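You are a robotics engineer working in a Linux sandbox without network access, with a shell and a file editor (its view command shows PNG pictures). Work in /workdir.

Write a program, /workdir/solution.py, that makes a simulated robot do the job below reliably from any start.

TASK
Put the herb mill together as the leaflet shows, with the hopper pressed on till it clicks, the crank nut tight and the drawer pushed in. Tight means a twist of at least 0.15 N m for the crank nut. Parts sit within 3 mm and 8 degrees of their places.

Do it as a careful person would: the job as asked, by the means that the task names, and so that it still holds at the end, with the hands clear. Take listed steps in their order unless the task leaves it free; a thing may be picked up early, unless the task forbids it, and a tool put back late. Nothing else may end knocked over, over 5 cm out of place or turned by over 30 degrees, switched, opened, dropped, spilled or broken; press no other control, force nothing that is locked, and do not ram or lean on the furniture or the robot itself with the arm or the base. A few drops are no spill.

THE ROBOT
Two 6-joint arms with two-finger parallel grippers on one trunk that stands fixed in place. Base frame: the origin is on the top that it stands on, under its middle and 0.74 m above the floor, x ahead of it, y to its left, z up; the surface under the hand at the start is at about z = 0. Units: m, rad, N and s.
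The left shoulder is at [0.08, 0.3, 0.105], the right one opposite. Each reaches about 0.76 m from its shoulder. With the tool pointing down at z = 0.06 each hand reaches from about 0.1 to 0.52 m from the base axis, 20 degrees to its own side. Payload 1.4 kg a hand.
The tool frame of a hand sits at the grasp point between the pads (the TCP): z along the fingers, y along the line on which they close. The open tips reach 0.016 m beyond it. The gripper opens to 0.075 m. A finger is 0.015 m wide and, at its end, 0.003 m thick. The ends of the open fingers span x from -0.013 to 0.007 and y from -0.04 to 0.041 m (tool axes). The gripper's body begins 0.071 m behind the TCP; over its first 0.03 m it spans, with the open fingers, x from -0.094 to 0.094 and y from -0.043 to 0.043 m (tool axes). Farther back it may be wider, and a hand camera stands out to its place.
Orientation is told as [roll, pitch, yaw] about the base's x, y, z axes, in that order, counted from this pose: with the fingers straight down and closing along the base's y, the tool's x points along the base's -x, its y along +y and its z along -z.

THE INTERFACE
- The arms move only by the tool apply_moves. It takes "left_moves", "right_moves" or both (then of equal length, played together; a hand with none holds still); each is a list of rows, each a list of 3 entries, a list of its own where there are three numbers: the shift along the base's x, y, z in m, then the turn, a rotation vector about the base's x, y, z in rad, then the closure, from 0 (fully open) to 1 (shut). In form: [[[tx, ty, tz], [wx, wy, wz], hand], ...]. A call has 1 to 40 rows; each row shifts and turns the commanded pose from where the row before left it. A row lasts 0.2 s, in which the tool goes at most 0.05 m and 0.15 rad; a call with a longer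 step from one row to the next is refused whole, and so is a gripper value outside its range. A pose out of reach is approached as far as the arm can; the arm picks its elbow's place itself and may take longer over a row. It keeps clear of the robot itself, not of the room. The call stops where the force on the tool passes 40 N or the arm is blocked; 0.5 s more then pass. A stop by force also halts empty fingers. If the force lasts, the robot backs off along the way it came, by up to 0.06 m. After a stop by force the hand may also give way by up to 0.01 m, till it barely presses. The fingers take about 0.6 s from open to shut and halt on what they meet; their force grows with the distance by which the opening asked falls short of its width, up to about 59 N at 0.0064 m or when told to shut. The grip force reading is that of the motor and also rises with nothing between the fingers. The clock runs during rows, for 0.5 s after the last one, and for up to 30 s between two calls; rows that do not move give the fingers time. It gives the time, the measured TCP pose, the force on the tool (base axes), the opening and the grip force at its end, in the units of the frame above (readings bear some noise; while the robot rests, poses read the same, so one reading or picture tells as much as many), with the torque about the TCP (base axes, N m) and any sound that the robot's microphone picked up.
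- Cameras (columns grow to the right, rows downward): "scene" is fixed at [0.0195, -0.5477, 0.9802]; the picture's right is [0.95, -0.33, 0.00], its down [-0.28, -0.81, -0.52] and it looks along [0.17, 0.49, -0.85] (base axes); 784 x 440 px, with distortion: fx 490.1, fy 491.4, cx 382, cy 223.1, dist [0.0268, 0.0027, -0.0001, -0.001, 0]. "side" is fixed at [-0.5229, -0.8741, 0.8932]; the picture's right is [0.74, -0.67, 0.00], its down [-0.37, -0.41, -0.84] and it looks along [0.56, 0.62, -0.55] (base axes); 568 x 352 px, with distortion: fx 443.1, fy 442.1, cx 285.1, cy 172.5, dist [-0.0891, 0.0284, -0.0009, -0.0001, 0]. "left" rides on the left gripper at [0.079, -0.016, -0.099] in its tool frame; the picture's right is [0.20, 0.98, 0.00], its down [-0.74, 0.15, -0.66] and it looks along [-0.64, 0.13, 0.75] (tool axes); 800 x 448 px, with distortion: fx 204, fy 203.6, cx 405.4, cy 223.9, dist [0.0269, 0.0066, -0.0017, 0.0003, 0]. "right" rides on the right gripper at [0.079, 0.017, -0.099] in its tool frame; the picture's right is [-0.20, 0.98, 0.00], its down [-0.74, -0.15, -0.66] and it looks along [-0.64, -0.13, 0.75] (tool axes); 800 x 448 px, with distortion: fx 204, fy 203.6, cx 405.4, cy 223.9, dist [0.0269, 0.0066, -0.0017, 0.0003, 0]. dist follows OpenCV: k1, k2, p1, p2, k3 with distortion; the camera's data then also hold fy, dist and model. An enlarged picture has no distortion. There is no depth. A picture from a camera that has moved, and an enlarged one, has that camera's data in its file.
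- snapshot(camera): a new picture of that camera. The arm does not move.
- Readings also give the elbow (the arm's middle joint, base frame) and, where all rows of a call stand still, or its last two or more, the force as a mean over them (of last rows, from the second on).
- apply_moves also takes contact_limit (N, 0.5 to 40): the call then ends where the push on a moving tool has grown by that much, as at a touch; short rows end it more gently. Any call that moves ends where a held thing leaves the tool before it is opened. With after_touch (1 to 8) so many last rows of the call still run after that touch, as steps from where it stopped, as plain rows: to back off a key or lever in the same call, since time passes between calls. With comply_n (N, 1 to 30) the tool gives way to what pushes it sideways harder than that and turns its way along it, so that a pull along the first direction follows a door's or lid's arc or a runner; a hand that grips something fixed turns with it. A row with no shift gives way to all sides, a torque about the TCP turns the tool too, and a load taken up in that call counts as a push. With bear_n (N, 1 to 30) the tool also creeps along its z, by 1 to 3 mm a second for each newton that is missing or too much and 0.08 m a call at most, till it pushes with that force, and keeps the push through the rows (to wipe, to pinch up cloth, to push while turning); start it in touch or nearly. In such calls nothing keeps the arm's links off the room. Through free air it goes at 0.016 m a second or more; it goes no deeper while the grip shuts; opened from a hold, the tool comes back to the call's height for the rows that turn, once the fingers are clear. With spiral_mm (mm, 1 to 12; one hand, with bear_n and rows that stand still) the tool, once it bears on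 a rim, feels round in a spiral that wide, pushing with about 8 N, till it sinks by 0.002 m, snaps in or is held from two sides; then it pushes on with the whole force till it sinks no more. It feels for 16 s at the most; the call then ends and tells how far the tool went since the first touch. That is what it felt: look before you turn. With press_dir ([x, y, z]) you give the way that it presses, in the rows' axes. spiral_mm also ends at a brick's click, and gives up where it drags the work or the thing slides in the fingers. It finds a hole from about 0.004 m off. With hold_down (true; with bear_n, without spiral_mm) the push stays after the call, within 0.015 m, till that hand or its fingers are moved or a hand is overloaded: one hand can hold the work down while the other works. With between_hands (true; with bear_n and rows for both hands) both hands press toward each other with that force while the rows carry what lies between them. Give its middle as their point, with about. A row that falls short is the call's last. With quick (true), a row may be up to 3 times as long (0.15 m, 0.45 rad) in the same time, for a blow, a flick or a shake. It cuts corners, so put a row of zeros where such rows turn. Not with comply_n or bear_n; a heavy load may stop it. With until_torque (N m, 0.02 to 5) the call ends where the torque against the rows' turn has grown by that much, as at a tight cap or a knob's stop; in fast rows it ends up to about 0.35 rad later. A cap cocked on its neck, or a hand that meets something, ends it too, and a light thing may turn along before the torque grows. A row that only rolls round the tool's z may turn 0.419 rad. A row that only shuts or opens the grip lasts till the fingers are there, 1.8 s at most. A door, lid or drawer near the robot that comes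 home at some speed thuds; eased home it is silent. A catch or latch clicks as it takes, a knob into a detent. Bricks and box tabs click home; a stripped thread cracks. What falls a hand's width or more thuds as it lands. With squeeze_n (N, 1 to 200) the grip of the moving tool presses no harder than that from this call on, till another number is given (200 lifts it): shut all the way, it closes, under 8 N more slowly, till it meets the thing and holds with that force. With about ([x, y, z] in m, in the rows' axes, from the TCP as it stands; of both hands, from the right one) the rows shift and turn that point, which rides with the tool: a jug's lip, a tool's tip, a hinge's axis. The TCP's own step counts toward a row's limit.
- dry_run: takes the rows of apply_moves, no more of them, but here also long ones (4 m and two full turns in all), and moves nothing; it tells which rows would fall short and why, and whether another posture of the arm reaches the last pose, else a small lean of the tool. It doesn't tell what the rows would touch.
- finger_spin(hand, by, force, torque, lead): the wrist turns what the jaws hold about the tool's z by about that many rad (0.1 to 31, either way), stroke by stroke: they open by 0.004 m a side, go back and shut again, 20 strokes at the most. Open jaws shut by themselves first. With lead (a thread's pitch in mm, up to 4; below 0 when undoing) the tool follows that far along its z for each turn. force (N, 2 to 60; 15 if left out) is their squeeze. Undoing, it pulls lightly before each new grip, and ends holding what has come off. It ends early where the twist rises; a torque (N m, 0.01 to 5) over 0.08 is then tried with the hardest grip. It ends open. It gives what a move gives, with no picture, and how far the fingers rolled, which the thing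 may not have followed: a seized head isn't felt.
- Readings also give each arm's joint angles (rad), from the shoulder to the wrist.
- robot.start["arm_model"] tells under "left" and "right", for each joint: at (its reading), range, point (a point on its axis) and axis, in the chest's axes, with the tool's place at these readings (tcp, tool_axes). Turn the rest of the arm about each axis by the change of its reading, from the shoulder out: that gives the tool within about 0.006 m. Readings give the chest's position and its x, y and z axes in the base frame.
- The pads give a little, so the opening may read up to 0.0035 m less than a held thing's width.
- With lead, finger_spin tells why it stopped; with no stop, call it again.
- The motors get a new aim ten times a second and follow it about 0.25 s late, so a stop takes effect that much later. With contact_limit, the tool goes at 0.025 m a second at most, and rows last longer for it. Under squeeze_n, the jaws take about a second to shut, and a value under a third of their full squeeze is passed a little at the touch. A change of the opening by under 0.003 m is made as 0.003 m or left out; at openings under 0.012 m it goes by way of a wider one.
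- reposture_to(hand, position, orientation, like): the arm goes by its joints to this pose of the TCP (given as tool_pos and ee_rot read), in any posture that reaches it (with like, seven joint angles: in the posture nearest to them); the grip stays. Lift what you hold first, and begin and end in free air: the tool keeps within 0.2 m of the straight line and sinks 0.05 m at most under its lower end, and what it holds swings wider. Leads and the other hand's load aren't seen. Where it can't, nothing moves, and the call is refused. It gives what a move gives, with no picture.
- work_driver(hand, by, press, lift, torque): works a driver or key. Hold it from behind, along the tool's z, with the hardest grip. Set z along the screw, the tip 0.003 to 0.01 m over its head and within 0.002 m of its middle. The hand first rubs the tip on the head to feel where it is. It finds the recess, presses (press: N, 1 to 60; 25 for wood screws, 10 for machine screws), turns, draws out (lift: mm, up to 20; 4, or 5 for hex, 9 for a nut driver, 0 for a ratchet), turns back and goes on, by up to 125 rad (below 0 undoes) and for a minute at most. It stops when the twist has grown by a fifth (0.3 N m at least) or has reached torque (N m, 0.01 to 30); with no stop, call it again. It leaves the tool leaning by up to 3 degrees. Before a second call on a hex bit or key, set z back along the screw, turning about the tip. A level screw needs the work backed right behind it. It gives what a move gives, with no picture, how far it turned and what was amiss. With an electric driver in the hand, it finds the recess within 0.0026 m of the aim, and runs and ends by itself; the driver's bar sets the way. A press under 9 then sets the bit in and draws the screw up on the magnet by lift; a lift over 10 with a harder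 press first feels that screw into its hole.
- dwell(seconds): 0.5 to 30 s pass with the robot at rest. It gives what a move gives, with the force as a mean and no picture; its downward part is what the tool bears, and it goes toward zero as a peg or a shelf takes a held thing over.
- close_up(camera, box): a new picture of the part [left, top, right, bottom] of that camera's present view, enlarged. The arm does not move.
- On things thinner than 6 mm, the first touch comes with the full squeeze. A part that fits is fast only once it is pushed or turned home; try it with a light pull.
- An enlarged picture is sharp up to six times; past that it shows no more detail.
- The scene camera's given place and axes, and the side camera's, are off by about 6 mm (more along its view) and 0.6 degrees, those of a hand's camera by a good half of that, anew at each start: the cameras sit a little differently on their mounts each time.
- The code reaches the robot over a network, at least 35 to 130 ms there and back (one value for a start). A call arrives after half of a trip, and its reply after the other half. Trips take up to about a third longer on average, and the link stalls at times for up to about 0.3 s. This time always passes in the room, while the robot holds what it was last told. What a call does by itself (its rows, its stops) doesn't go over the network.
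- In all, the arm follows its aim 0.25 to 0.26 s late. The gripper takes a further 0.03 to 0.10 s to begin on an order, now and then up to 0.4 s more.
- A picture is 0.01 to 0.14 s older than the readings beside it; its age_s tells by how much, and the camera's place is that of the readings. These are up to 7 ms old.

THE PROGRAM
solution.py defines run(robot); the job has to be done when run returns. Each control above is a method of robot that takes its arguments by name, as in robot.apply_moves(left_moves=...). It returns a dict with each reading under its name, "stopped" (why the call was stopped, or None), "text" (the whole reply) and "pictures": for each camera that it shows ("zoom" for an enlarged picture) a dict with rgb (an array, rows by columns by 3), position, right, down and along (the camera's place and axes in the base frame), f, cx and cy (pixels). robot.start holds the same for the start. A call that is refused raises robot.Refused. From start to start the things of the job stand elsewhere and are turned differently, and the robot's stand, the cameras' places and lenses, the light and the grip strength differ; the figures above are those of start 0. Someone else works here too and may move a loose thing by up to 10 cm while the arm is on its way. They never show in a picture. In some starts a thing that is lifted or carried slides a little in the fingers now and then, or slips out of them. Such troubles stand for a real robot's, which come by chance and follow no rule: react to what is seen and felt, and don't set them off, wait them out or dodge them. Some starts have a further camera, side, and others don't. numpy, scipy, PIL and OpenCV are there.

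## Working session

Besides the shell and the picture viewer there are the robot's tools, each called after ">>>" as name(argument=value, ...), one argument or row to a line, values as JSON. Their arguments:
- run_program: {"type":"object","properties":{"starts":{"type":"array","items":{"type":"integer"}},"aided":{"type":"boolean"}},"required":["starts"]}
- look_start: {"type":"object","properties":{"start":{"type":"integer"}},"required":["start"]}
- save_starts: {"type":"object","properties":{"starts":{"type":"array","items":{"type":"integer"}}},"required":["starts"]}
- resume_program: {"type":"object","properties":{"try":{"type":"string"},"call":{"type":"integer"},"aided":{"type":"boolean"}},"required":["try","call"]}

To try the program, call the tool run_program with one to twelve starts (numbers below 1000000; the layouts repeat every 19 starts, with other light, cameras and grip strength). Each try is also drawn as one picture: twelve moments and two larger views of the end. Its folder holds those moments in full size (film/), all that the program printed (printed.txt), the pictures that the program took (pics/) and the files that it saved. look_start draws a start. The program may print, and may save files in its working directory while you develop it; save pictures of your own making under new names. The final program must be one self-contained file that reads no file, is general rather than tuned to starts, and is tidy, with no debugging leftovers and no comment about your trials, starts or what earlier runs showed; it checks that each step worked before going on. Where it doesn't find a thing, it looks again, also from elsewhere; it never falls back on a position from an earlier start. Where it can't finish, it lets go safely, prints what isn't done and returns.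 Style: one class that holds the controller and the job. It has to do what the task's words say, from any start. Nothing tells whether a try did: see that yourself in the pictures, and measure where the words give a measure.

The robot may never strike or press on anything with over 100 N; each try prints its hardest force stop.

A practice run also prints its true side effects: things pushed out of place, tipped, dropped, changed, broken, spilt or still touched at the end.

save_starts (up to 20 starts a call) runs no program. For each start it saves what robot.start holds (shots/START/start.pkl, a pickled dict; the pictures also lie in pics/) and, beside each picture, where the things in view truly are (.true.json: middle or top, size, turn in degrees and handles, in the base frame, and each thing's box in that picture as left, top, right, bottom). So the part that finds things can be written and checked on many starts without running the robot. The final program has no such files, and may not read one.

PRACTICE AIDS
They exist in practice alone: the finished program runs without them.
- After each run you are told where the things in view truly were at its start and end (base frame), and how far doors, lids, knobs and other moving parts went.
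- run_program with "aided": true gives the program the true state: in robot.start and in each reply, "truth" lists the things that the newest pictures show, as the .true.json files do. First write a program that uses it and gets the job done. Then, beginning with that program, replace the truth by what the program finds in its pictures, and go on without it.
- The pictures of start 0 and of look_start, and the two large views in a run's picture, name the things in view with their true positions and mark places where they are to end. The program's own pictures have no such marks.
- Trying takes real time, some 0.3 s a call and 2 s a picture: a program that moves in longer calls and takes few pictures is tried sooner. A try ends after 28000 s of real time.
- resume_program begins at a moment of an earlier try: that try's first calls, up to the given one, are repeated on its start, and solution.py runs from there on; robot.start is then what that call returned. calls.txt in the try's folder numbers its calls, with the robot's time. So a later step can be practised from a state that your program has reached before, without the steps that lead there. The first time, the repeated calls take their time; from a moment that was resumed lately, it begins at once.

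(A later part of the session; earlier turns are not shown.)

```bash
cd /workdir && cat src/h_looking* src/j_nut* src/k_job*
```

```text
    # ------------------------------------------------------------ looking

    def arm_faces(self, side, joints, eye, gap=None):
        """The skin of an arm, but for what lies round a camera at the eye."""
        gap = self.things[side].gap if gap is None else gap
        centres, radii, _ = self.balls(side, joints, gap)
        bulky = (radii > .03) & (norm(centres - eye, axis=1) > .05)
        hand = joined(*finger_shapes(gap), PALM).faces
        return np.concatenate([moved(self.tools_at(side, joints), hand), ball_faces(centres[bulky], radii[bulky])])

    def cover(self, eye, points, ignored=(), postures=None):
        """The faces that may hide the points from the eye."""
        postures = {side: self.things[side].joints for side in SIDES} | (postures or {})
        faces = np.concatenate([self.arm_faces(side, joints, eye) for side, joints in postures.items() if side not in ignored]
                               + [moved(self.pose(name), self.things[name].shape.faces)
                                  for name in self.known_things() if name not in ignored] + [STAND.faces])
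        middle, centres = points.mean(0), faces.mean(1)
        radius, length = norm(points - middle, axis=1).max(), norm(middle - eye)
        along = np.clip((centres - eye) @ (middle - eye) / length ** 2, 0, 1)
        aside = norm(centres - eye - np.outer(along, middle - eye), axis=1)
        return faces[aside < 1.3 * radius * along + norm(faces - centres[:, None], axis=2).max(1)]

    def developed(self, eye, picture):
        """A new picture as a view. It also tells where the camera's arm has come to rest."""
        view = make_view(picture)
        if eye in SIDES:
            self.follow(eye, arm_joints(inverse(FEET[eye]) @ view.pose @ inverse(self.lenses[eye].mount)))
        view.eye, view.pose = eye, self.pose(eye + " camera")
        return view

    def snapshot(self, eye):
        return self.developed(eye, self.robot.snapshot(camera=eye)["pictures"][eye])

    def enlarged(self, eye, points, margin):
        """An enlarged view of the points and of a margin round them, or None if they are out of the picture."""
        lens = self.lenses[eye]
        lens.pose = self.pose(eye + " camera")
        uv = pixels(lens, (points[:, None] + margin * np.vstack([np.eye(3), -np.eye(3)])).reshape(-1, 3))
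        if in_picture(lens, uv).mean() < .3:
            return None
        low, high = np.clip([uv.min(0), uv.max(0)], 0, lens.size)
        half = lens.size * np.clip(((high - low) / lens.size).max(), 1 / 6, 1) / 2
        middle = np.clip((low + high) / 2, half, lens.size - half)
        reply = self.robot.close_up(camera=eye, box=np.r_[middle - half, middle + half].astype(int).tolist())
        return self.developed(eye, reply["pictures"]["zoom"])

    def try_match(self, view, name):
        camera, pose, shape = view.eye + " camera", self.pose(name), self.things[name].shape
        view.pose = self.pose(camera)
        cover = self.cover(view.pose[:3, 3], moved(pose, shape.points), [name])
        return match(view, shape, pose, self.against(name, camera)[1], cover, self.rng)

    def measure(self, view, name, least=LEAST_MERIT):
        """Matches a thing in a view; if it is there, takes that into the filter and returns the merit, else 0."""
        fit = self.try_match(view, name) if view else None
        if merit(fit) > least:
            self.absorb(name, view.eye + " camera", fit)
            return merit(fit)
        return 0

    def framed(self, eye, *names, points=None):
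        """One enlarged view of the parts, or of the points, with a margin for the doubt in their places."""
        if points is None:
            points = np.vstack([moved(self.pose(name), PARTS[name].hull) for name in names])
        doubt = max(np.trace(self.against(name, eye + " camera")[1][:3, :3]) for name in names)
        return self.enlarged(eye, points, .003 + 1.5 * np.sqrt(doubt))

    def look(self, eye, *names, points=None, least=LEAST_MERIT):
        """Measures parts in one enlarged picture; returns their merits."""
        view = self.framed(eye, *names, points=points)
        return [self.measure(view, name, least) for name in names]

    def key_support(self, view, name):
        """How well a part's key shows in a view at each of the turns to try."""
        key, body, turns = KEYS[name]
        view.pose, pose = self.pose(view.eye + " camera"), self.pose(name)
        others = self.cover(view.pose[:3, 3], moved(pose, np.vstack([key.points, body.points])), [name])
        return heading_support(view, key, pose @ turns, np.concatenate([moved(pose, body.faces), others]))

    def turn_to_key(self, name, ratings):
        axis = np.r_[0, 0, 0, self.pose(name)[:3, Z]]
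        self.things[name].pose = self.things[name].pose @ KEYS[name][-1][ratings.argmax()]
        self.loosen(name, np.outer(axis, axis) * .04 ** 2)

    def take_vantage(self, side, rate, points=None, ignored=(), beside=None):
        """Moves a hand to the clear posture whose camera pose rates best and from which the points show.

        Beside lists joints of the other arm, which will be at the first of them for the picture.
        """
        hand, obstacles = self.things[side], self.obstacles()
        beside = [self.things[OTHER[side]].joints] if beside is None else beside
        postures = np.vstack([hand.joints, self.postures])
        cameras = self.tools_at(side, postures) @ self.things[side + " camera"].pose
        rating = rate(cameras) / (1 + .15 * norm(postures - hand.joints, axis=1))
        order = np.argsort(-rating)[:400]
        order = order[rating[order] > 0]
        for batch in np.split(order, range(25, len(order), 25)):
            room = self.clearance(side, postures[batch], obstacles, load=self.load(side), margin=.025, other=beside)
            for k in batch[room > .9]:
                eye = cameras[k, :3, 3]
                if points is not None:
                    cover = self.cover(eye, points, ignored, {side: postures[k], OTHER[side]: beside[0]})
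                    if len(cover) and (cast(eye, points, cover)[1] > 1.01).mean() > .2:
                        continue
                if k == 0:
                    return True
                if (path := self.route(side, postures[k])) is not None:
                    self.drive(side, path)
                    return True
        return False

    def face(self, side, points, ignored=(), distance=.2, elevation=.9, across=None, beside=None):
        """Turns a hand's camera on the points from about a distance and elevation, and across another eye's view."""
        def rate(cameras):
            rays = cameras[:, :3, 3] - points.mean(0)
            misfit = np.log(norm(rays, axis=1) / distance) ** 2 + 3 * (np.arcsin(unit(rays)[:, Z]) - elevation) ** 2
            if across is not None:
                misfit += 2 * (unit(rays) @ unit(across - points.mean(0))) ** 4
            return in_sight(cameras, points[thinned(len(points), 6)]).all(1) * np.exp(-misfit)

        return self.take_vantage(side, rate, points, ignored, beside)

    def nearer_side(self, point):
        return min(SIDES, key=lambda side: norm(FEET[side][:3, 3] - point))

    def get_bearings(self):
        """Lifts the hands, sets the hand cameras by their fingers and finds the bench."""
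        self.put("bench", bench_guess(list(self.lenses.values())), spread(.025, .025, 1e-4, 1e-4, 1e-4, .05), shape=BENCH)
        for side in SIDES:
            self.rise(side, CLEAR_HEIGHT)
            self.fingers(side, FULL_GAP)
            tips = moved(self.pose(side), [(0, y, z) for y in (-.05, .05) for z in (FINGER_TIP, -.03)])
            self.measure(self.enlarged(side, tips, .004), side)
        for side in SIDES:
            self.rest(side)
        views = [self.snapshot(eye) for eye in ("scene", *SIDES)]
        self.put("bench", bench_guess([*views, *self.lenses.values()]), spread(.015, .015, 1e-4, 1e-4, 1e-4, .04))
        for view in views:
            self.measure(view, "bench")

    def scan(self, places, count):
        """Takes wide pictures that cover the places, and marks in them what the known things hide."""
        views, seen = [], np.zeros(len(places))

        def quality(cameras):
            rays = (cameras[:, None, :3, 3] - places).astype(np.float32)
            away = norm(rays, axis=2)
            return in_sight(cameras, places) * np.clip(rays[..., Z] / away * 2 - .6, 0, 1) * np.minimum(1, .3 / away)

        def worth(cameras):
            fresh = cdist(cameras[:, :3, 3], [view.pose[:3, 3] for view in views] + [np.zeros(3)]).min(1) > .08
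            return (quality(cameras) @ (np.exp(-2 * seen) * (.3 + own))) ** 3 * fresh

        def note(eye):
            view = self.snapshot(eye)
            self.measure(view, "bench")
            view.pose, view.hidden, view.layers = self.pose(eye + " camera"), np.zeros(view.rgb.shape[:2], np.float32), {}
            faces = [self.arm_faces(side, self.things[side].joints, view.pose[:3, 3]) for side in SIDES]
            known = self.known_things()
            faces += [moved(self.pose(name), self.things[name].shape.faces) for name in known
                      if name != "bench" and self.things[name].parent in (None, *known)]
            blot(view, np.concatenate([*faces, STAND.faces, moved(self.pose("bench"), SURROUNDINGS.faces)]))
            views.append(view)

        for side in SIDES:
            own = np.array([self.nearer_side(place) == side for place in places])
            for _ in range(round(count * own.mean())):
                if self.take_vantage(side, worth):
                    note(side)
                    seen += quality(self.pose(side + " camera")[None])[0]
            self.rest(side)
        note("scene")
        return views

    def forget(self, name):
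        """Drops a part from the known things, but for where it was last."""
        thing = self.things[name]
        thing.pose, thing.parent, thing.shape = self.pose(name), None, None

    def confirm(self, name):
        """Looks at a part from two sides, and forgets it unless it is there."""
        points, across = moved(self.pose(name), PARTS[name].hull), None
        seen = False
        for side in sorted(SIDES, key=lambda side: side != self.nearer_side(points[0])):
            if self.face(side, points, [name, *self.fitted], across=across):
                across = self.pose(side + " camera")[:3, 3]
                seen |= self.look(side, name, least=GOOD_MERIT)[0] > 0
        if not seen:
            self.forget(name)

    def suppose(self, name, pose, heading_doubt=.001, place_doubt=.008):
        """Enters a part that lies about so, maybe aslant on a board's edge."""
        carry = lever(-pose[:3, :3] @ PARTS[name].middle)
        aslant = .03 if name == "base" else 1
        doubt = spread(place_doubt, place_doubt, .003 * aslant, .08 * aslant, .08 * aslant, heading_doubt)
        self.put(name, pose, carry @ doubt @ carry.T, shape=PARTS[name].shape)

    def identify(self, place, names):
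        """Looks at a place from two sides, and enters and names the part that lies there, if any."""
        side = self.nearer_side(place)
        height = moved(PARTS[names[0]].rests[0], PARTS[names[0]].middle)[Z]
        points = place + height * UP + .6 * PARTS[names[0]].size * np.vstack([np.eye(3), -np.eye(3)[:2]])
        if not self.face(side, points) or not (view := self.enlarged(side, points, .4 * PARTS[names[0]].size + .015)):
            return None
        trials = []
        for name in names:
            for pose, doubt in first_guesses(PARTS[name]):
                self.suppose(name, shift(place) @ pose, doubt)
                trials.append((self.try_match(view, name), name, shift(place) @ pose, doubt))
            self.forget(name)
        fit, name, pose, doubt = max(trials, key=lambda trial: support(trial[0]))
        if merit(fit) < LEAST_MERIT:
            return None
        self.suppose(name, pose, doubt)
        self.absorb(name, side + " camera", fit)
        keyed = name in ("base", "ring")
        ratings = self.key_support(view, name) if keyed else None
        if self.face(side, points, [name], across=view.pose[:3, 3]) and self.measure(view := self.framed(side, name), name):
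            if keyed:
                self.turn_to_key(name, ratings + self.key_support(view, name))
                self.measure(view, name)
            return name
        self.forget(name)
        return None

    def search(self, places, count):
        """Scans the places for the parts that aren't known."""
        views = self.scan(places, count)
        for name in SEARCH_ORDER:
            if name not in self.known_things():
                shapes = [placed(rest, PARTS[name].shape) for rest in PARTS[name].rests]
                for place in likely_places(views, self.pose("bench"), shapes, 4):
                    found = self.identify(place, [name] + [n for n in LOOKALIKES.get(name, []) if n not in self.known_things()])
                    for view in views if found else ():
                        blot(view, moved(self.pose(found), PARTS[found].shape.faces))
                    if found == name:
                        break

    # ------------------------------------------------------------ tightening the nut

    def upright(self, name):
        """The pose that a part on the spindle would have if it didn't lean."""
        base = self.pose("base")
        pose = base @ turn(Z, heading(inverse(base) @ self.pose(name)) * (name == "crank"))
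        pose[:3, 3] = self.pose(name)[:3, 3]
        return pose

    def plan_tightening(self):
        """Which hand turns the nut and through which poses about it, and where and how the other holds the knob."""
        nut, crank, plans = self.upright("nut"), self.pose("base") @ PARTS["crank"].seat, []
        obstacles, gap = self.obstacles("nut", "crank"), PARTS["nut"].width + OPENING
        strokes = turn(Z, -np.arange(0, 4 * PI, STROKE_STEP))[:, None] @ grips([(0, 0, .0125)], [0], TILTS[TILTS >= 0])
        for side in SIDES:
            tools, other = nut @ strokes, OTHER[side]
            clear = self.rate_paths(side, [tools, tools @ APPROACH], obstacles + [(crank, KNOB_TRACK)], gap, 0) > .2
            joints = self.joints_for(side, tools[clear])
            for angle in np.arange(0, 2 * PI, PI / 12) if clear.any() else ():
                holds = crank @ turn(Z, angle) @ KNOB_GRIPS
                ratings = self.rate_paths(other, [holds, holds @ APPROACH], obstacles, KNOB_WIDTH + OPENING)
                for k in [k for k in np.argsort(-ratings)[:12:3] if ratings[k]]:
                    good, lengths = clear.copy(), np.zeros(clear.shape, int)
                    good[clear] = self.apart(side, joints, [self.joints_for(other, holds[k])]) > HANDS_APART
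                    for i in range(1, len(good)):
                        lengths[i] = (lengths[i - 1] + 1) * good[i]
                    last, tilt = np.unravel_index(lengths.argmax(), lengths.shape)
                    plans.append((lengths.max() * ratings[k] ** .3, side,
                                  strokes[last + 1 - lengths.max():last + 1, tilt], angle, KNOB_GRIPS[k]))
        best = max(plans, key=lambda plan: plan[0], default=(0,))
        if best[0] < 3:
            raise Setback("the hands can't reach the nut and the crank together")
        return best[1:]

    def turn_nut(self, side, stroke, pace=.97, **options):
        """Takes the nut at the first pose, turns it through the others and goes back; returns if it was stopped."""
        if not self.look(side, "nut")[0]:
            raise Setback("the nut isn't where it was")
        self.settle(side, self.upright("nut") @ stroke[0], .0025)
        if abs(self.fingers(side, 0) - PARTS["nut"].width + .0005) > .002:
            raise Setback("the fingers missed the nut")
        self.put("nut", self.pose("nut"), spread(*[.001] * 3, *[.01] * 3), "base")
        path = self.joints_for(side, shift(-.002 * UP) @ self.upright("nut") @ stroke)
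        stopped = self.drive(side, path[1:], pace, free=False, **options)["stopped"]
        self.fingers(side, PARTS["nut"].width + OPENING)
        path = self.joints_for(side, self.upright("nut") @ stroke)
        self.drive(side, path[norm(path - self.things[side].joints, axis=1).argmin()::-1], pace=.97)
        return stopped

    def find_crank(self, side):
        """Finds which way the crank points on the spindle."""
        def trial(pose):
            self.put("crank", pose, spread(.001, .001, .001, .05, .05, .15), "base")
            return support(self.try_match(view, "crank"))

        poses = self.upright("crank") @ turn(Z, np.arange(0, 2 * PI, .35))
        if view := self.enlarged(side, moved(poses, [.085, 0, .015]), .015):
            trial(max(poses, key=trial))
        if not self.measure(view, "crank", GOOD_MERIT):
            raise Setback("the crank doesn't show")

    def wind_crank(self, side, stroke, angle, within):
        """Turns the nut, and the crank along with it, till that stands at an angle to the base."""
        for _ in range(12):
            self.find_crank(side)
            left = (heading(inverse(self.pose("base")) @ self.pose("crank")) - angle + within) % (2 * PI) - within
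            if left < within:
                return
            self.turn_nut(side, stroke[:max(1, int(left / STROKE_STEP + .3)) + 1], pace=.75)
        raise Setback("the crank doesn't come round")

    def tighten_nut(self):
        """Screws the nut down with one hand while the other holds the crank, and leaves that as the leaflet shows."""
        side, stroke, angle, hold = self.plan_tightening()
        other, nut = OTHER[side], PARTS["nut"]
        self.rest(other)
        self.reach_to(side, "nut", inverse(self.pose("nut")) @ self.upright("nut") @ stroke[0], nut.width + OPENING)
        self.wind_crank(side, stroke, angle, .12)
        self.arms_apart = HANDS_APART / 2
        self.reach_to(other, "crank", inverse(self.pose("crank")) @ self.upright("crank") @ hold, KNOB_WIDTH + OPENING)
        self.fingers(other, 0)
        for _ in range(round(10 * 2 * PI / STROKE_STEP / len(stroke))):
            if abs(self.things[other].gap - KNOB_WIDTH) > .004:
                raise Setback("the fingers missed the crank's knob")
            near = self.height("nut") < .0025
            if not self.turn_nut(side, stroke, .75 if near else .97, until_torque=SNUG_TWIST):
                self.things["nut"].pose[Z, 3] -= PITCH * len(stroke) * STROKE_STEP / 2 / PI
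            elif near and self.turn_nut(side, stroke[:8], .4, until_torque=TIGHT_TWIST):
                break
        else:
            raise Setback("the nut doesn't get tight")
        self.fingers(other, KNOB_WIDTH + OPENING)
        self.line(other, self.pose(other) @ APPROACH)
        self.rest(other)
        self.arms_apart = ARMS_APART
        self.wind_crank(side, stroke, 0, .1)
        self.line(side, self.pose(side) @ APPROACH)

    # ------------------------------------------------------------ the job

    def drawer_rating(self, base):
        """How well the hands could put the drawer into the finished mill, were its base at that pose."""
        mill = [(base @ PARTS[name].seat, PARTS[name].shape) for name in ("base", "hopper", "lid", "crank")]
        obstacles, drawer = self.obstacles(*PARTS) + mill, PARTS["drawer"]
        hover = inverse(self.pose("bench")) @ base @ shift(drawer.way * (drawer.gates[0][0] + HOVER)) @ drawer.seat
        if distance_to(SURROUNDINGS, moved(hover, drawer.hull)).min() < .012:
            return 0
        return min(max(self.seat_ratings(side, "drawer", drawer.grips, base, obstacles)[0].max() for side in SIDES),
                   max(self.rate_drawer_pushes(side, base, obstacles, drawer.release)[0] for side in SIDES))

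    def swivel_base(self, angle):
        """Turns the base by its collar, by up to about the angle, taking some of its weight off the table."""
        for arc in (np.linspace(0, angle * share, 6) for share in (1, .6, .3)):
            tools = (self.pose("base") @ turn(Z, arc))[:, None] @ PARTS["base"].grips
            paths = [*tools, tools[0] @ APPROACH, tools[-1] @ APPROACH]
            ratings = np.array([self.rate_paths(side, paths, self.obstacles("base"), FULL_GAP) for side in SIDES])
            if ratings.max() > FAIR_RATING:
                break
        else:
            raise Setback("no hand can turn the base")
        which, k = np.unravel_index(ratings.argmax(), ratings.shape)
        side, grip = SIDES[which], PARTS["base"].grips[k]
        self.reach_to(side, "base", grip, FULL_GAP)
        self.fingers(side, 0)
        start, tool = self.pose("base"), self.pose(side)
        path = self.joints_for(side, start @ turn(Z, arc) @ grip) + self.effort(side, BASE_RELIEF * UP)
        self.drive(side, path, pace=.3, free=False)
        self.relax(side)
        end = self.pose(side) @ inverse(tool) @ start
        self.fingers(side, FULL_GAP)
        self.suppose("base", shift(end[:3, 3] * [1, 1, 0]) @ turn(Z, heading(end)), .1)
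        self.line(side, self.pose(side) @ APPROACH, free=False)
        points = moved(self.pose("base"), PARTS["base"].hull)
        if not (self.look(side, "base")[0] and self.face(side, points, ["base"]) and self.look(side, "base")[0]):
            self.forget("base")

    def set_up_base(self):
        """Where the drawer's opening faces away from the hands, turns the base as little as will do."""
        for _ in range(6):
            self.find_parts()
            angle = next((angle for angle in SHORT_ANGLES
                          if self.drawer_rating(self.pose("base") @ turn(Z, angle)) > GOOD_RATING), 0)
            if not angle:
                return
            self.swivel_base(np.clip(angle + .25 * np.sign(angle), -1.2, 1.2))
        raise Setback("the base doesn't turn")

    def find_parts(self):
        """Looks for the parts that aren't known: round where each was last seen, then over the whole bench."""
        x, y = every(np.arange(-.22, .34, .06), np.arange(-.48, .49, .06))
        bench = moved(self.pose("bench"), np.c_[x, y, 0 * x][(x < .17) | (np.abs(y) > .2)])
        for wide in (False, True, True, True):
            missing = [name for name in PARTS if name not in self.known_things()]
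            if not missing:
                return
            for side in SIDES:
                self.rise(side, CLEAR_HEIGHT)
                self.rest(side)
            if wide or any(name not in self.things for name in missing):
                self.search(bench, 8)
            else:
                self.search(bench[cdist(bench, [self.pose(name)[:3, 3] * [1, 1, 0] for name in missing]).min(1) < .15], 3)
        if missing := [name for name in PARTS if name not in self.known_things()]:
            raise Setback("there is no sign of the " + " or the ".join(missing))

    def fit(self, name):
        """Gets a part from where it lies to its seat."""
        for _ in range(5):
            if name in self.known_things() and self.in_mill(name) and self.height(name) < PARTS[name].slack:
                self.fitted.append(name)
                return
            self.find_parts()
            if name == "crank":
                self.read_shank()
            for skew in SKEWS:
                if plan := self.plan(name, skew):
                    break
            else:
                self.forget(name)
                raise Setback(f"no hand can get the {name} to its seat")
            side, tool, layings = plan
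            self.pick(side, name, tool, skew)
            if layings:
                self.lay_down(side, name, layings)
            else:
                self.insert(side, name)
        raise Setback(f"the {name} doesn't get to its seat")

    def free_hand(self, side):
        """Has a hand lay down what it holds, let go of anything else and draw back."""
        hand, name = self.things[side], self.held_by(side)
        if name and hand.gap > EMPTY_GAP:
            self.withdraw(side, name)
            spots = islice(self.free_spots(name), 6)
            self.lay_down(side, name, [laying for spot in spots for laying in self.layings(name, spot)])
        elif name and self.in_mill(name):
            fallen = shift(-self.height(name) * UP * PARTS[name].way) @ self.pose(name)
            self.put(name, fallen, spread(.002, .002, .008, .05, .05, .1), "base")
        elif name:
            self.forget(name)
        if self.clearance(side, hand.joints[None], self.obstacles(), margin=.025)[0] < 1:
            self.fingers(side, hand.gap + OPENING / 2)
            with suppress(Setback):
                self.line(side, self.pose(side) @ APPROACH, free=False)
        self.rise(side, CLEAR_HEIGHT)

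    def clear_hands(self):
        self.arms_apart = ARMS_APART
        for step in (self.free_hand, self.rest):
            for side in SIDES:
                with suppress(Setback, self.robot.Refused):
                    step(side)

    def take_stock(self):
        """Checks on the base, and on any part that was left on its way into the mill."""
        for name in PARTS:
            if name in self.known_things() and (name == "base" or name not in self.fitted and self.in_mill(name)):
                self.loosen(name, spread(.002, .002, 0, 0, 0, .02))
                self.confirm(name)

    def build(self):
        """Does the steps in the leaflet's order. After a setback it frees the hands, looks and tries again."""
        steps = [("find the bench", self.get_bearings), ("set up the base", self.set_up_base)]
        finish = {"hopper": ("press the hopper on", self.press_hopper), "nut": ("tighten the nut", self.tighten_nut),
                  "drawer": ("push the drawer in", self.push_drawer)}
        for name in list(PARTS)[1:]:
            steps.append((f"fit the {name}", partial(self.fit, name)))
            if name in finish:
                steps.append(finish[name])
        setbacks = 0
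        while steps and setbacks < PATIENCE:
            title, step = steps[0]
            try:
                if setbacks:
                    self.take_stock()
                step()
                steps, setbacks = steps[1:], 0
            except (Setback, self.robot.Refused) as trouble:
                print(f"Trying to {title}: {trouble}.")
                setbacks += 1
                self.clear_hands()
        self.clear_hands()
        print("Not done: " + ", ".join(title for title, _ in steps) + "." if steps else "The mill is put together.")


def run(robot):
    MillBuilder(robot).build()
```

```bash
cd /workdir && cat src/i_handling* dev_tail.py exp/full.py build.py
```

```text
    # ------------------------------------------------------------ choosing grips

    def rate_paths(self, side, paths, obstacles, gap, margin=.02):
        """Rates paths of tool poses, stacked along the first axis, by the room in the joints and round the arm.

        The last pose of a path is where the arm travels to and from, so it should have a margin.
        """
        joints = self.joints_for(side, np.array(paths))
        strain = joints[0] ** 2 @ [0, 0, 0, 0, .15, .05] + .4 * (1 + paths[0][..., Z, Z])
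        rating = np.clip((joint_room(joints).min(0) - .03) / .25, 0, 1) / (1 + strain)
        room = np.ones(rating.shape)
        for k, step in enumerate(joints):
            if (good := rating * room > 0).any():
                clearance = self.clearance(side, step[good], obstacles, gap, margin=margin * (k == len(joints) - 1))
                room[good] = np.clip(clearance, 0, room[good])
        return rating * room

    def reach_ratings(self, side, name, tools):
        """Rates tool poses for taking a part up or setting it down."""
        return self.rate_paths(side, [tools, shift(LIFT * UP) @ tools, tools @ APPROACH],
                               self.obstacles(name), PARTS[name].width + OPENING)

    def pick_ratings(self, side, name, pose, holds, skew=0.):
        """For each of the grips on a part at a pose, its rating and the tool's pose, which may be turned askew."""
        part = PARTS[name]
        tools = pose @ part.likes[:, None] @ holds
        tools = swivelled(tools, moved(tools, PAD * UP), skew)
        rating = self.reach_ratings(side, name, tools)
        good = rating > 0
        rating[good] *= self.rate_paths(side, [tools[good], tools[good] @ APPROACH], [(pose, part.shape)],
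                                        part.width + OPENING, 0) > .05
        return best_of(rating, tools)

    def seats(self, name):
        """The poses in the base's frame in which a part is rightly seated."""
        if name != "crank":
            return PARTS[name].seat @ PARTS[name].likes
        shank = heading(inverse(self.pose("base")) @ self.pose("spindle"))
        return PARTS[name].seat @ turn(Z, shank + np.arange(4) * PI / 2)

    def seat_ratings(self, side, name, holds, base=None, obstacles=None):
        """For each of the grips, the rating of seating a part with it, and the tool's pose in the seat."""
        part, base = PARTS[name], self.pose("base") if base is None else base
        tools, last, hover = (base @ shift(part.way * height) @ self.seats(name)[:, None] @ holds
                              for height in (0, max(.002, part.release), part.gates[0][0] + HOVER))
        return best_of(self.rate_paths(side, [last, hover, last @ APPROACH], obstacles or self.obstacles(name),
                                       part.width + OPENING / 2), tools)

    def free_spots(self, name):
        """Level places for a part, those first that are roomy and well within the hands' reach."""
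        x, y = every(np.arange(-.24, .12, .02), np.arange(-.44, .45, .02))
        around = moved(turn(Z, np.arange(16) * PI / 8), [PARTS[name].size + .012, 0, 0])
        heights = ground_height(np.c_[x, y, 0 * x] + around[:, None])
        spots = moved(self.pose("bench"), np.c_[x, y, heights[0]][np.ptp(heights, axis=0) == 0])
        others = self.obstacles(name, "bench") + [(self.pose("bench"), SURROUNDINGS)]
        room = np.min([distance_to(shape, moved(inverse(pose), spots)) for pose, shape in others], 0) - PARTS[name].size
        reaches = cdist(spots, [foot[:3, 3] for foot in FEET.values()])
        rating = np.minimum(room, .09) - 3 * ((reaches.min(1) - .32) ** 2 + np.maximum(0, reaches.max(1) - .42) ** 2)
        rating[room < .025] = -np.inf
        while rating.max() > -np.inf:
            yield (spot := spots[rating.argmax()])
            rating[norm(spots - spot, axis=1) < .09] = -np.inf

    def layings(self, name, spot):
        """The ways to lay a part on a spot: each pose that it comes to rest in, with those to let it go in."""
        part = PARTS[name]
        for rest in part.rests:
            drops = np.array([grounded(part.shape, turn(Y, lean) @ rest) for lean in {0, part.leeway, -part.leeway}])
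            for frame in shift(spot) @ turn(Z, np.arange(12) * PI / 6):
                yield frame @ rest, frame @ drops

    def plan(self, name, skew):
        """The hand and the tool's pose to pick a part with, and where to lay it down if it can't go straight on.

        Where no single laying lets it be seated afterwards, one that turns it more upright will do.
        """
        part, pose = PARTS[name], self.pose(name)
        picks = {side: self.pick_ratings(side, name, pose, part.grips, skew) for side in SIDES}
        if not any(ratings.any() for ratings, _ in picks.values()):
            return None
        seating = {side: self.seat_ratings(side, name, part.grips)[0] for side in SIDES}
        best = (0, None, None, None)

        def offer(side, ratings, tools, goal):
            return max(best, (ratings.max(), side, tools[ratings.argmax()], goal), key=lambda choice: choice[0])

        for side in SIDES:
            best = offer(side, picks[side][0] * seating[side], picks[side][1], None)
        for spot in islice(self.free_spots(name), 8):
            if best[0] > FAIR_RATING * (1 if best[3] is None else .3):
                break
            for rest, drops in self.layings(name, spot):
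                onward = max([.02 * (rest[Z, Z] - pose[Z, Z] - .5)]
                             + [(self.pick_ratings(side, name, rest, part.grips[ratings > 0])[0] * ratings[ratings > 0]).max()
                                for side, ratings in seating.items() if ratings.any()])
                for side, (ratings, tools) in picks.items():
                    for drop in drops if ratings.any() and .5 * onward > best[0] else ():
                        laying = self.pick_ratings(side, name, drop, part.grips[ratings > 0])[0]
                        best = offer(side, .5 * onward * laying * ratings[ratings > 0], tools[ratings > 0], [(rest, [drop])])
        return best[1:] if best[0] > POOR_RATING else None

    # ------------------------------------------------------------ picking and letting go

    def pick(self, side, name, tool, skew):
        """Takes a part with the tool at about that pose, and lifts it. A skew grip swivels it into line."""
        self.reach_to(side, name, inverse(self.pose(name)) @ tool, PARTS[name].width + OPENING)
        self.fingers(side, 0)
        pose = swivelled(self.pose(name), moved(self.pose(side), PAD * UP), skew)
        self.put(name, pose, spread(*[.001] * 3, *[.03] * 3) * (1 + 10 * abs(skew)), side)
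        if not self.withdraw(side, name):
            self.line(side, shift(LIFT * UP) @ self.pose(side), pace=.4)
        self.check_hold(side, name)

    def withdraw(self, side, name):
        """If a held part is in the mill, takes it out the way it goes in."""
        if not self.in_mill(name):
            return False
        part = PARTS[name]
        out = self.pose("base")[:3, :3] @ part.way * (part.gates[0][0] + HOVER - self.height(name))
        self.line(side, shift(out) @ self.pose(side), pace=.3, free=False)
        return True

    def may_have_slid(self, side, name, amount):
        """Adds the doubt that a held part has slid along the pads or turned between them."""
        axes = np.kron(np.eye(2), self.pose(side)[:3, :3])
        carry = lever(self.pose(name)[:3, 3] - moved(self.pose(side), PAD * UP)) @ axes
        self.loosen(name, carry @ spread(1, .1, 1, 4, 20, 4) @ carry.T * amount ** 2)

    def find_held(self, side, name):
        """Finds a held part anew in the fingers; returns whether it is well in them."""
        gap = self.things[side].gap
        for amount in (.004, .012) if gap > EMPTY_GAP else ():
            self.may_have_slid(side, name, amount)
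            if self.look(side, name, least=GOOD_MERIT)[0]:
                return np.abs(gap - PARTS[name].widths + .0005).min() < .0025
        return False

    def check_hold(self, side, name):
        if not self.find_held(side, name):
            raise Setback(f"the {name} isn't well in the hand")

    def let_go(self, side, name, parent=None):
        """Opens a hand a little and draws it back from the part."""
        self.fingers(side, PARTS[name].width + OPENING / 2)
        self.put(name, self.pose(name), spread(.001, .001, .002, .04, .04, .02), parent)
        self.line(side, self.pose(side) @ APPROACH, pace=.4)

    def lay_down(self, side, name, layings):
        """Sets a held part on the bench in the best of the ways, and finds it again where it should come to rest."""
        rests, drops = map(np.array, zip(*[(rest, drop) for rest, drops in layings for drop in drops]))
        drops, grip = drops @ PARTS[name].likes[:, None], inverse(self.things[name].pose)
        ratings, drops = best_of(self.reach_ratings(side, name, drops @ grip), drops)
        if not ratings.any():
            raise Setback(f"the {name} can't be laid down with this grip")
        rest, drop = rests[ratings.argmax()], drops[ratings.argmax()]
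        self.travel(side, self.joints_for(side, shift(LIFT * UP) @ drop @ grip))
        self.find_held(side, name)
        for height in (.006, -.003):
            self.line(side, shift(height * UP) @ drop @ inverse(self.things[name].pose), pace=.3, free=False)
        self.let_go(side, name)
        self.suppose(name, rest, .1)
        if not self.look(side, name, least=GOOD_MERIT)[0]:
            self.forget(name)

    # ------------------------------------------------------------ seating

    def over_seat(self, name, seat, height, guide="base"):
        """The pose of a part at a height over its seat, centred on the axis of the guiding part."""
        pose = self.pose("base") @ shift(height * PARTS[name].way) @ seat
        if guide == "base":
            return pose
        if name == "crank":
            pose = pose @ turn(Z, wrapped(heading(self.pose(guide)) - heading(pose), PI / 2))
        bore = HUB_HEIGHT * UP * (name == "hopper")
        aside = moved(inverse(self.pose(guide)) @ pose, bore) * [1, 1, 0]
        return shift(-self.pose(guide)[:3, :3] @ aside) @ pose

    def watch(self, side, name, seat, height, guide):
        """Looks with both hands at a held part and its guide; returns how far it is aside of its way, and its height."""
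        points = np.vstack([moved(pose, PARTS[name].hull)
                            for pose in (self.pose(name), self.over_seat(name, seat, max(0, height - HOVER)))])
        if guide == "spindle":
            points = np.vstack([points, moved(self.pose(guide), np.outer([.09, .113], UP))])
        names = [guide, "ring", name] if name == "spindle" else [guide, name]
        if max(self.look(eye, *names, points=points)[-1] for eye in (side, OTHER[side])) < LEAST_MERIT:
            self.check_hold(side, name)
        way = self.pose("base")[:3, :3] @ PARTS[name].way
        miss = twist_between(self.over_seat(name, seat, height, guide), self.pose(name))
        return norm(np.cross(miss[:3], way)) + .02 * norm(miss[3:]), height + miss[:3] @ way

    def steer(self, side, name, seat, height, guide, detour=None):
        """Moves a held part to a height over its seat, maybe by way of shifts aside, and watches it there."""
        free = min(height, self.height(name)) > PARTS[name].gates[0][0] + .001
        tool = self.over_seat(name, seat, height, guide) @ inverse(self.things[name].pose)
        if detour is None:
            self.line(side, tool, pace=.3, free=free)
        else:
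            self.drive(side, self.joints_for(side, shift(detour @ self.pose("base")[:3, :3].T) @ tool), free=False)
        self.may_have_slid(side, name, .0003 if free else .0008)
        if "spindle" in self.fitted and not free:
            lean = .004 if "bush" in self.fitted else .02
            self.loosen("spindle", spread(.0002, .0002, .0001, lean, lean, .03 if name == "crank" else .0001))
        return self.watch(side, name, seat, height, guide)

    def height(self, name):
        """How far a part is from its seat, along its way in."""
        return (inverse(self.pose("base")) @ self.pose(name) - PARTS[name].seat)[:3, 3] @ PARTS[name].way

    def in_mill(self, name):
        """Whether a part is in its seat or on the last stretch to it."""
        part, height = PARTS[name], self.height(name)
        aside = norm(self.over_seat(name, part.seat, height)[:3, 3] - self.pose(name)[:3, 3])
        return aside < .015 and -.015 < height < part.gates[0][0] + HOVER

    def bring(self, side, name):
        """Carries a held part to just before its seat, with the other hand's camera on it; returns the seat."""
        part, grip = PARTS[name], inverse(self.things[name].pose)
        rating, tools = self.seat_ratings(side, name, grip[None])
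        if not rating[0]:
            raise Setback(f"the {name} can't be seated with this grip")
        seat = inverse(self.pose("base")) @ tools[0] @ inverse(grip)
        poses = np.array([self.over_seat(name, seat, height) for height in (part.gates[0][0] + HOVER, 0)])
        path = self.joints_for(side, poses @ grip)
        self.make_room(side, path)
        self.travel(side, self.joints_for(side, shift(.01 * UP) @ poses[0] @ grip))
        self.check_hold(side, name)
        self.face(OTHER[side], moved(poses, part.hull).reshape(-1, 3), [name, *self.fitted], distance=.17, elevation=.45,
                  across=self.pose(side + " camera")[:3, 3], beside=np.vstack([self.things[side].joints, path]))
        if not any(self.look(eye, "base")[0] for eye in (OTHER[side], side)):
            raise Setback("the base isn't where it was")
        self.watch(side, name, seat, part.gates[0][0] + HOVER, part.gates[0][1])
        return seat

    def pass_gate(self, side, name, seat, gate, guide, play):
        """Lines a held part up before a narrow and takes it through, feeling for the way where it catches."""
        way = PARTS[name].way
        angles = np.arange(1, 25)[:, None] * PI / 4
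        circling = np.sin(angles / 6) * (np.cos(angles) * [1, 0, 0] + np.sin(angles) * np.cross(way, [1, 0, 0]))
        for radius in (.002, .003, .004):
            for _ in range(4):
                if self.steer(side, name, seat, gate + .003, guide)[0] < play:
                    break
            if self.steer(side, name, seat, gate - .006, guide)[1] < gate - .002:
                return
            if self.steer(side, name, seat, gate - .007, guide, radius * circling)[1] < gate - .002:
                return
        raise Setback(f"the {name} won't go in")

    def reach_to(self, side, name, grip, gap, back=APPROACH):
        """Brings a hand from behind to a pose in a part's frame, looking at the part on the way."""
        self.make_room(side, self.joints_for(side, self.pose(name) @ grip @ np.array([np.eye(4), back])))
        self.fingers(side, gap)
        self.travel(side, self.joints_for(side, self.pose(name) @ grip @ back))
        for share, within in ((.4, .005), (.07, .003), (0, .0015)):
            if not self.look(side, name)[0]:
                if name not in self.fitted:
                    self.forget(name)
                raise Setback(f"the {name} isn't where it was")
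            self.settle(side, self.pose(name) @ grip @ shift(share * back[:3, 3]), within)

    def press_hopper(self):
        """Presses on the hopper's hub, with the fingertips astride the spindle, till it clicks."""
        back, choices = APPROACH @ APPROACH, []
        tools = self.pose("hopper") @ PARTS["hopper"].likes[:, None] @ HUB_PRESSES
        for side in SIDES:
            ratings = self.rate_paths(side, [tools, tools @ APPROACH, tools @ back], self.obstacles(), HUB_GAP)
            choices.append((ratings.max(), side, tools.reshape(-1, 4, 4)[ratings.argmax()]))
        _, side, tool = max(choices, key=lambda choice: choice[0])
        self.reach_to(side, "hopper", inverse(self.pose("hopper")) @ tool, HUB_GAP, back)
        tool, clicked = self.pose(side), False
        for force in (15, 10, 5, 5, 5):
            reply = self.aim_at(side, self.things[side].aim + self.effort(side, -force * UP))
            clicked = any(sound in reply["text"] for sound in ("snap", "click"))
            if clicked or reply["stopped"]:
                break
        self.line(side, shift(.003 * UP) @ tool, pace=.3, free=False)
        self.line(side, tool @ back)
        if not clicked:
            raise Setback("the hopper doesn't click")

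    def read_shank(self):
        """Finds the heading of the spindle's square shank, from two sides."""
        top, ratings, across = moved(self.pose("spindle"), np.outer([.085, .1, .113], UP)), 0, None
        for side in SIDES:
            if self.face(side, top, ["spindle"], distance=.12, elevation=.6, across=across):
                self.look(side, "lid")
                if self.measure(view := self.enlarged(side, top, .006), "spindle"):
                    ratings, across = ratings + self.key_support(view, "spindle"), view.pose[:3, 3]
        if np.max(ratings) < 20:
            raise Setback("the spindle's shank doesn't show")
        self.turn_to_key("spindle", ratings)
        self.things["spindle"].shape = spindle_shape(.0007)

    def insert(self, side, name):
        """Takes a held part through its gates to its seat, and lets it go."""
        part, seat = PARTS[name], self.bring(side, name)
        for gate in part.gates:
            self.pass_gate(side, name, seat, *gate)
        self.steer(side, name, seat, part.release, part.gates[-1][1])
        self.let_go(side, name, "base")
        for eye in SIDES:
            self.look(eye, "base", name)
        if self.height(name) > part.slack:
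            self.confirm(name)

    def rate_drawer_pushes(self, side, base, obstacles, height):
        """The best rating, and that tool pose in the drawer's frame, for pushing it home from so far out."""
        part = PARTS["drawer"]
        home, out, before = (base @ shift(part.way * distance) @ part.seat for distance in (0, height, height + .01))
        paths = [home @ DRAWER_PUSHES, before @ DRAWER_PUSHES, before @ DRAWER_PUSHES @ APPROACH]
        ratings = self.rate_paths(side, paths, obstacles, 0) * self.rate_paths(side, paths[1:], [(out, part.shape)], 0, 0) ** .3
        return ratings.max(), DRAWER_PUSHES[ratings.argmax()]

    def push_drawer(self):
        """Pushes the drawer home by its knob, with the fingers shut."""
        part = PARTS["drawer"]
        height = self.height("drawer")
        choices = {side: self.rate_drawer_pushes(side, self.pose("base"), self.obstacles("drawer"), height) for side in SIDES}
        side = max(SIDES, key=lambda side: choices[side][0])
        rating, push = choices[side]
        if not rating:
            raise Setback("no hand can push the drawer")
        self.reach_to(side, "drawer", shift(.01 * part.way) @ push, 0)
        for beyond in (.004, .008, .012):
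            self.line(side, self.over_seat("drawer", part.seat, -beyond) @ push, pace=.3, free=False)
            self.line(side, self.over_seat("drawer", part.seat, .012) @ push, pace=.3, free=False)
            self.put("drawer", self.over_seat("drawer", part.seat, 0), spread(*[.003] * 3, *[.02] * 3), "base")
            if all(self.look(side, "base", "drawer")) and self.height("drawer") < .0015:
                break
        else:
            raise Setback("the drawer doesn't go home")
        self.line(side, self.pose(side) @ APPROACH)


# ================================================================ DEV
import os, pickle, time, json, glob
np.set_printoptions(precision=1, suppress=True, linewidth=200)
START = int(os.getcwd().split('start')[-1].split('_')[0]) if 'start' in os.getcwd() else 0

class Proxy:
    def __init__(s, robot): s._r, s.n, s.t, s.start, s.Refused, s.truth = robot, 0, 0, robot.start, robot.Refused, {}
    def __getattr__(s, k):
        def f(**a):
            s.n += 1; r = getattr(s._r, k)(**a); s.t = r.get('t', s.t); s.last = r if 'left_ft_force' in r else getattr(s, 'last', None)
            for t in (r.get('truth') or []): s.truth[t['name']] = t
            extra = [l for l in r['text'].split('\n') if not l.startswith(('t:', 'left_', 'right_', 'chest', 'taken')) and 'joints allow' not in l and 'of its own' not in l and l.strip()]
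            if extra and k not in ('snapshot', 'close_up'): LOG(s, 'REPLY', extra)
            return r
        return f

def LOG(robot, *a):
    with open('log.txt', 'a') as f: print('%4d %6.1f' % (robot.n, robot.t), *a, file=f)

class Dev(MillBuilder):
    def __init__(s, robot, resume=None):
        robot = Proxy(robot); s.moves = []; s.k = 0
        os.makedirs('ov', exist_ok=True)
        if resume:
            s.__dict__.update(pickle.load(open(resume, 'rb'))); s.robot = robot; s.postures = looking_postures(np.random.default_rng(0))
            for h in SIDES: s.things[h].__dict__.setdefault('droop', np.zeros(6)); s.things[h].__dict__.setdefault('lag', LAG)
            s.__dict__.setdefault('arms_apart', ARMS_APART); robot.n = int(resume.split('_')[-1][:-4])
            for n, t in s.things.items():
                if n in PARTS and t.shape and n != "spindle": t.shape = PARTS[n].shape
        else: super().__init__(robot)
    def log(s, *a): LOG(s.robot, *a)
    def checkpoint(s, tag):
        for v in s.lenses.values(): v.layers = {}
        pickle.dump({k: v for k, v in s.__dict__.items() if k not in ('robot', 'postures', 'moves') and not callable(v)}, open(f'ck_{tag}_{s.robot.n}.pkl', 'wb'))
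    def try_match(s, view, name):
        eye = view.eye; prior = s.pose(name); cov = s.against(name, eye + ' camera')[1]; fit = super().try_match(view, name)
        quiet = getattr(s, 'quiet', None)
        if quiet is not None: quiet.append((support(fit), '%s%+.0f' % (name, prior[2, 2]), merit(fit)))
        if fit is None: s.log('  match', eye, name, None); return fit
        if quiet is None: s.log('  match', eye, name, 'score %.2f sur %.0f n %d' % (fit.score, fit.surprise, len(fit.marks.points)), 'd', twist_between(prior, fit.pose) * 1000, 'sd', np.sqrt(np.diag(cov)) * 1000, 'px/mm %.1f' % (fit.marks.scale / 1000))
        view.__dict__.setdefault('drawn', []).append((pixels(view, moved(fit.pose, fit.marks.points)), fit.score, name, support(fit)))
        im = view.rgb[..., ::-1].copy(); best = {}
        for d in view.drawn:
            if d[2] not in best or d[3] > best[d[2]][3]: best[d[2]] = d
        if quiet is not None: best = {0: max(best.values(), key=lambda d: d[3])}
        for uv, sc, _, _ in best.values():
            for u in uv: cv2.circle(im, tuple(int(round(a * 16)) for a in np.clip(u, -99, 9999)), 16, (255, 255, 0) if sc > .3 else (255, 0, 255), -1, cv2.LINE_AA, 4)
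        view.__dict__.setdefault('n', s.robot.n)
        if quiet is None and getattr(s, 'keep', None) and name in s.keep: pickle.dump((Record(**{**vars(view), 'layers': {}, 'image': None}), fit.pose, s.cover(view.pose[:3, 3], moved(fit.pose, s.things[name].shape.points), [name])), open('fit_%s_%04d.pkl' % (name, view.n), 'wb'))
        cv2.putText(im, '%d %s ' % (view.n, eye[0]) + ' '.join('%s %.2f' % (d[2], d[1]) for d in best.values()), (4, 28), 0, 1, (0, 255, 255), 2)
        cv2.imwrite('ov/%04d.jpg' % view.n, im)
        return fit
    def drive(s, side, path, *a, **k):
        h = s.things[side]; before = (h.reading.copy(), h.aim.copy(), h.sense.copy()); goal = s.tools_at(side, path[-1]); p0 = s.pose(side)
        try: return super().drive(side, path, *a, **k)
        finally:
            s.moves.append((side, *before, h.reading.copy(), h.aim.copy(), h.sense.copy(), path[-1] - h.joints, dict(k)))
            s.log('drive', side, 'by', (goal - p0)[:3, 3] * 1000, 'to', goal[:3, 3] * 1000, 'err', twist_between(goal, s.pose(side)) * 1000, 'dq', (h.joints - path[-1]) * 1000, 'F', np.array(s.robot.last[side + '_ft_force']), 'Mz', s.robot.last[side + '_moment'][2], k or '')
    def watch(s, side, name, seat, height, guide):
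        r = super().watch(side, name, seat, height, guide)
        s.log('WATCH', name, 'h %.1f -> %.1f aside %.1f' % (height * 1000, r[1] * 1000, r[0] * 1000), rel(s, name, s.over_seat(name, seat, height, guide), guide), 'gap %.1f' % (s.things[side].gap * 1000), spin(s) if 'spindle' in s.fitted else ''); return r
    def plan(s, name, skew):
        t0 = time.process_time(); r = super().plan(name, skew)
        s.log('PLAN', name, 'skew', skew, 'err', s.err(name), r and (r[0], 'tilt %.0f' % np.degrees(np.arccos(-r[1][2, 2])), r[2] and (r[2][0][0][:3, 3] * 1000, 'z%.1f' % r[2][0][0][2, 2])), '%.0fs' % (time.process_time() - t0)); return r
    def step(s, what, *a):
        s.log('STEP', what, *a); s.checkpoint(what + ''.join(a))
        try: r = getattr(super(), what)(*a)
        except Exception as e:
            import traceback; s.log('SETBACK', what, *a, repr(e), [f.name for f in traceback.extract_tb(e.__traceback__)][1:]); raise
        s.log('END', what, *a, *(('h %.1f' % (s.height(a[0]) * 1000), s.err(a[0]), s.robot.truth.get(NAME[a[0]], {}).get('centre')) if a else ())); return r
    def fit(s, name): return s.step('fit', name)
    def press_hopper(s): return s.step('press_hopper')
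    def tighten_nut(s): return s.step('tighten_nut')
    def push_drawer(s): return s.step('push_drawer')
    def set_up_base(s): return s.step('set_up_base')
    def face(s, side, *a, **k):
        r = super().face(side, *a, **k)
        if not r: s.log('NOFACE', side)
        return r
    def fingers(s, side, gap, **k):
        r = super().fingers(side, gap, **k); s.log('fingers', side, '%.1f -> %.1f' % (gap * 1000, r * 1000), 'N', s.robot.last[side + '_finger_force']); return r
    def turn_to_key(s, name, ratings):
        s.log('KEY', name, ratings.round() if name == 'base' else 'best %.0f at %d of %d, median %.0f' % (ratings.max(), ratings.argmax(), len(ratings), np.median(ratings))); return super().turn_to_key(name, ratings)
    def free_hand(s, side): s.log('FREE', side, s.held_by(side), 'gap %.1f' % (s.things[side].gap * 1000)); return super().free_hand(side)
    def find_held(s, side, name):
        r = super().find_held(side, name); s.log('HELD', name, r, 'gap %.1f' % (s.things[side].gap * 1000), s.err(name)); return r
    def turn_nut(s, side, stroke, *a, **k):
        r = super().turn_nut(side, stroke, *a, **k); s.log('NUT', len(stroke), k, r, 'h %.1f' % (s.height('nut') * 1000), s.robot.truth.get(NAME['nut'], {}).get('centre')); return r
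    def finish(s): pickle.dump(s.moves, open('moves.pkl', 'wb')); s.log('END cpu', time.process_time(), 'rss', __import__('resource').getrusage(0).ru_maxrss // 1024)
    def err(s, name):
        t = s.robot.truth.get(NAME[name])
        if not t or name not in s.known_things(): return '?'
        P = s.pose(name); e = (moved(P, PARTS[name].middle) - t['centre']) * 1000
        return '%s tilt %.0f/%s yaw %.0f/%s' % (e, np.degrees(np.arccos(np.clip(P[2, 2], -1, 1))), t.get('tilt'), np.degrees(heading(P)), t.get('yaw'))
    def identify(s, place, names):
        s.quiet = []; r = super().identify(place, names); q, s.quiet = s.quiet, None
        s.log('IDENT', names, place * 1000, '->', r, s.err(r) if r else '', ' '.join('%s:%.0f/%.2f' % (n, u, m) for u, n, m in sorted([max(e for e in q[:-1] if e[1] == k) for k in {e[1] for e in q[:-1]}], reverse=True)[:3] + q[-1:]))
        return r
NAME={'base':'mill base','ring':'ring burr','spindle':'burr spindle','hopper':'mill hopper','bush':'bearing bush','lid':'hopper lid','crank':'mill crank','nut':'crank nut','drawer':'mill drawer'}
def rel(b, name, target, other='base'):
    R = b.pose('base')[:3, :3]; t = twist_between(target, b.pose(name)); sd = np.sqrt(np.diag(b.against(name, other)[1]))
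    return 'off %s sd %s' % (t * 1000, sd * 1000)
def spin(b): return 'tip %s yaw %.0f'%(moved(inverse(b.pose('base'))@b.pose('spindle'),(0,0,.113))*1000,np.degrees(heading(b.pose('spindle'))))
def search_all(b):
    b.get_bearings()
    x,y=every(np.arange(-.22,.34,.06),np.arange(-.48,.49,.06)); keep=(x<.17)|(np.abs(y)>.2)
    b.search(moved(b.pose('bench'),np.c_[x,y,0*x][keep]),8)
    for s in SIDES: b.rest(s)
    b.checkpoint('found')
def resume(robot, tag):
    t = robot.start['t']
    if t < 1: return Dev(robot)
    return Dev(robot, sorted(glob.glob(f'/workdir/runs/*_start{START}/ck_{tag}_*.pkl'))[-1])
def run(robot):
    b = Dev(robot)
    try: b.build()
    finally: b.finish()
import sys,glob
src=''.join(open(f).read() for f in sorted(glob.glob('/workdir/src/*.py')))
if len(sys.argv)>1:
    src+=open('/workdir/dev_tail.py').read()+'\n'+open(sys.argv[1]).read()
open('/workdir/solution.py','w').write(src); compile(src,'solution.py','exec'); print(len(src.split('\n')),'lines')
```

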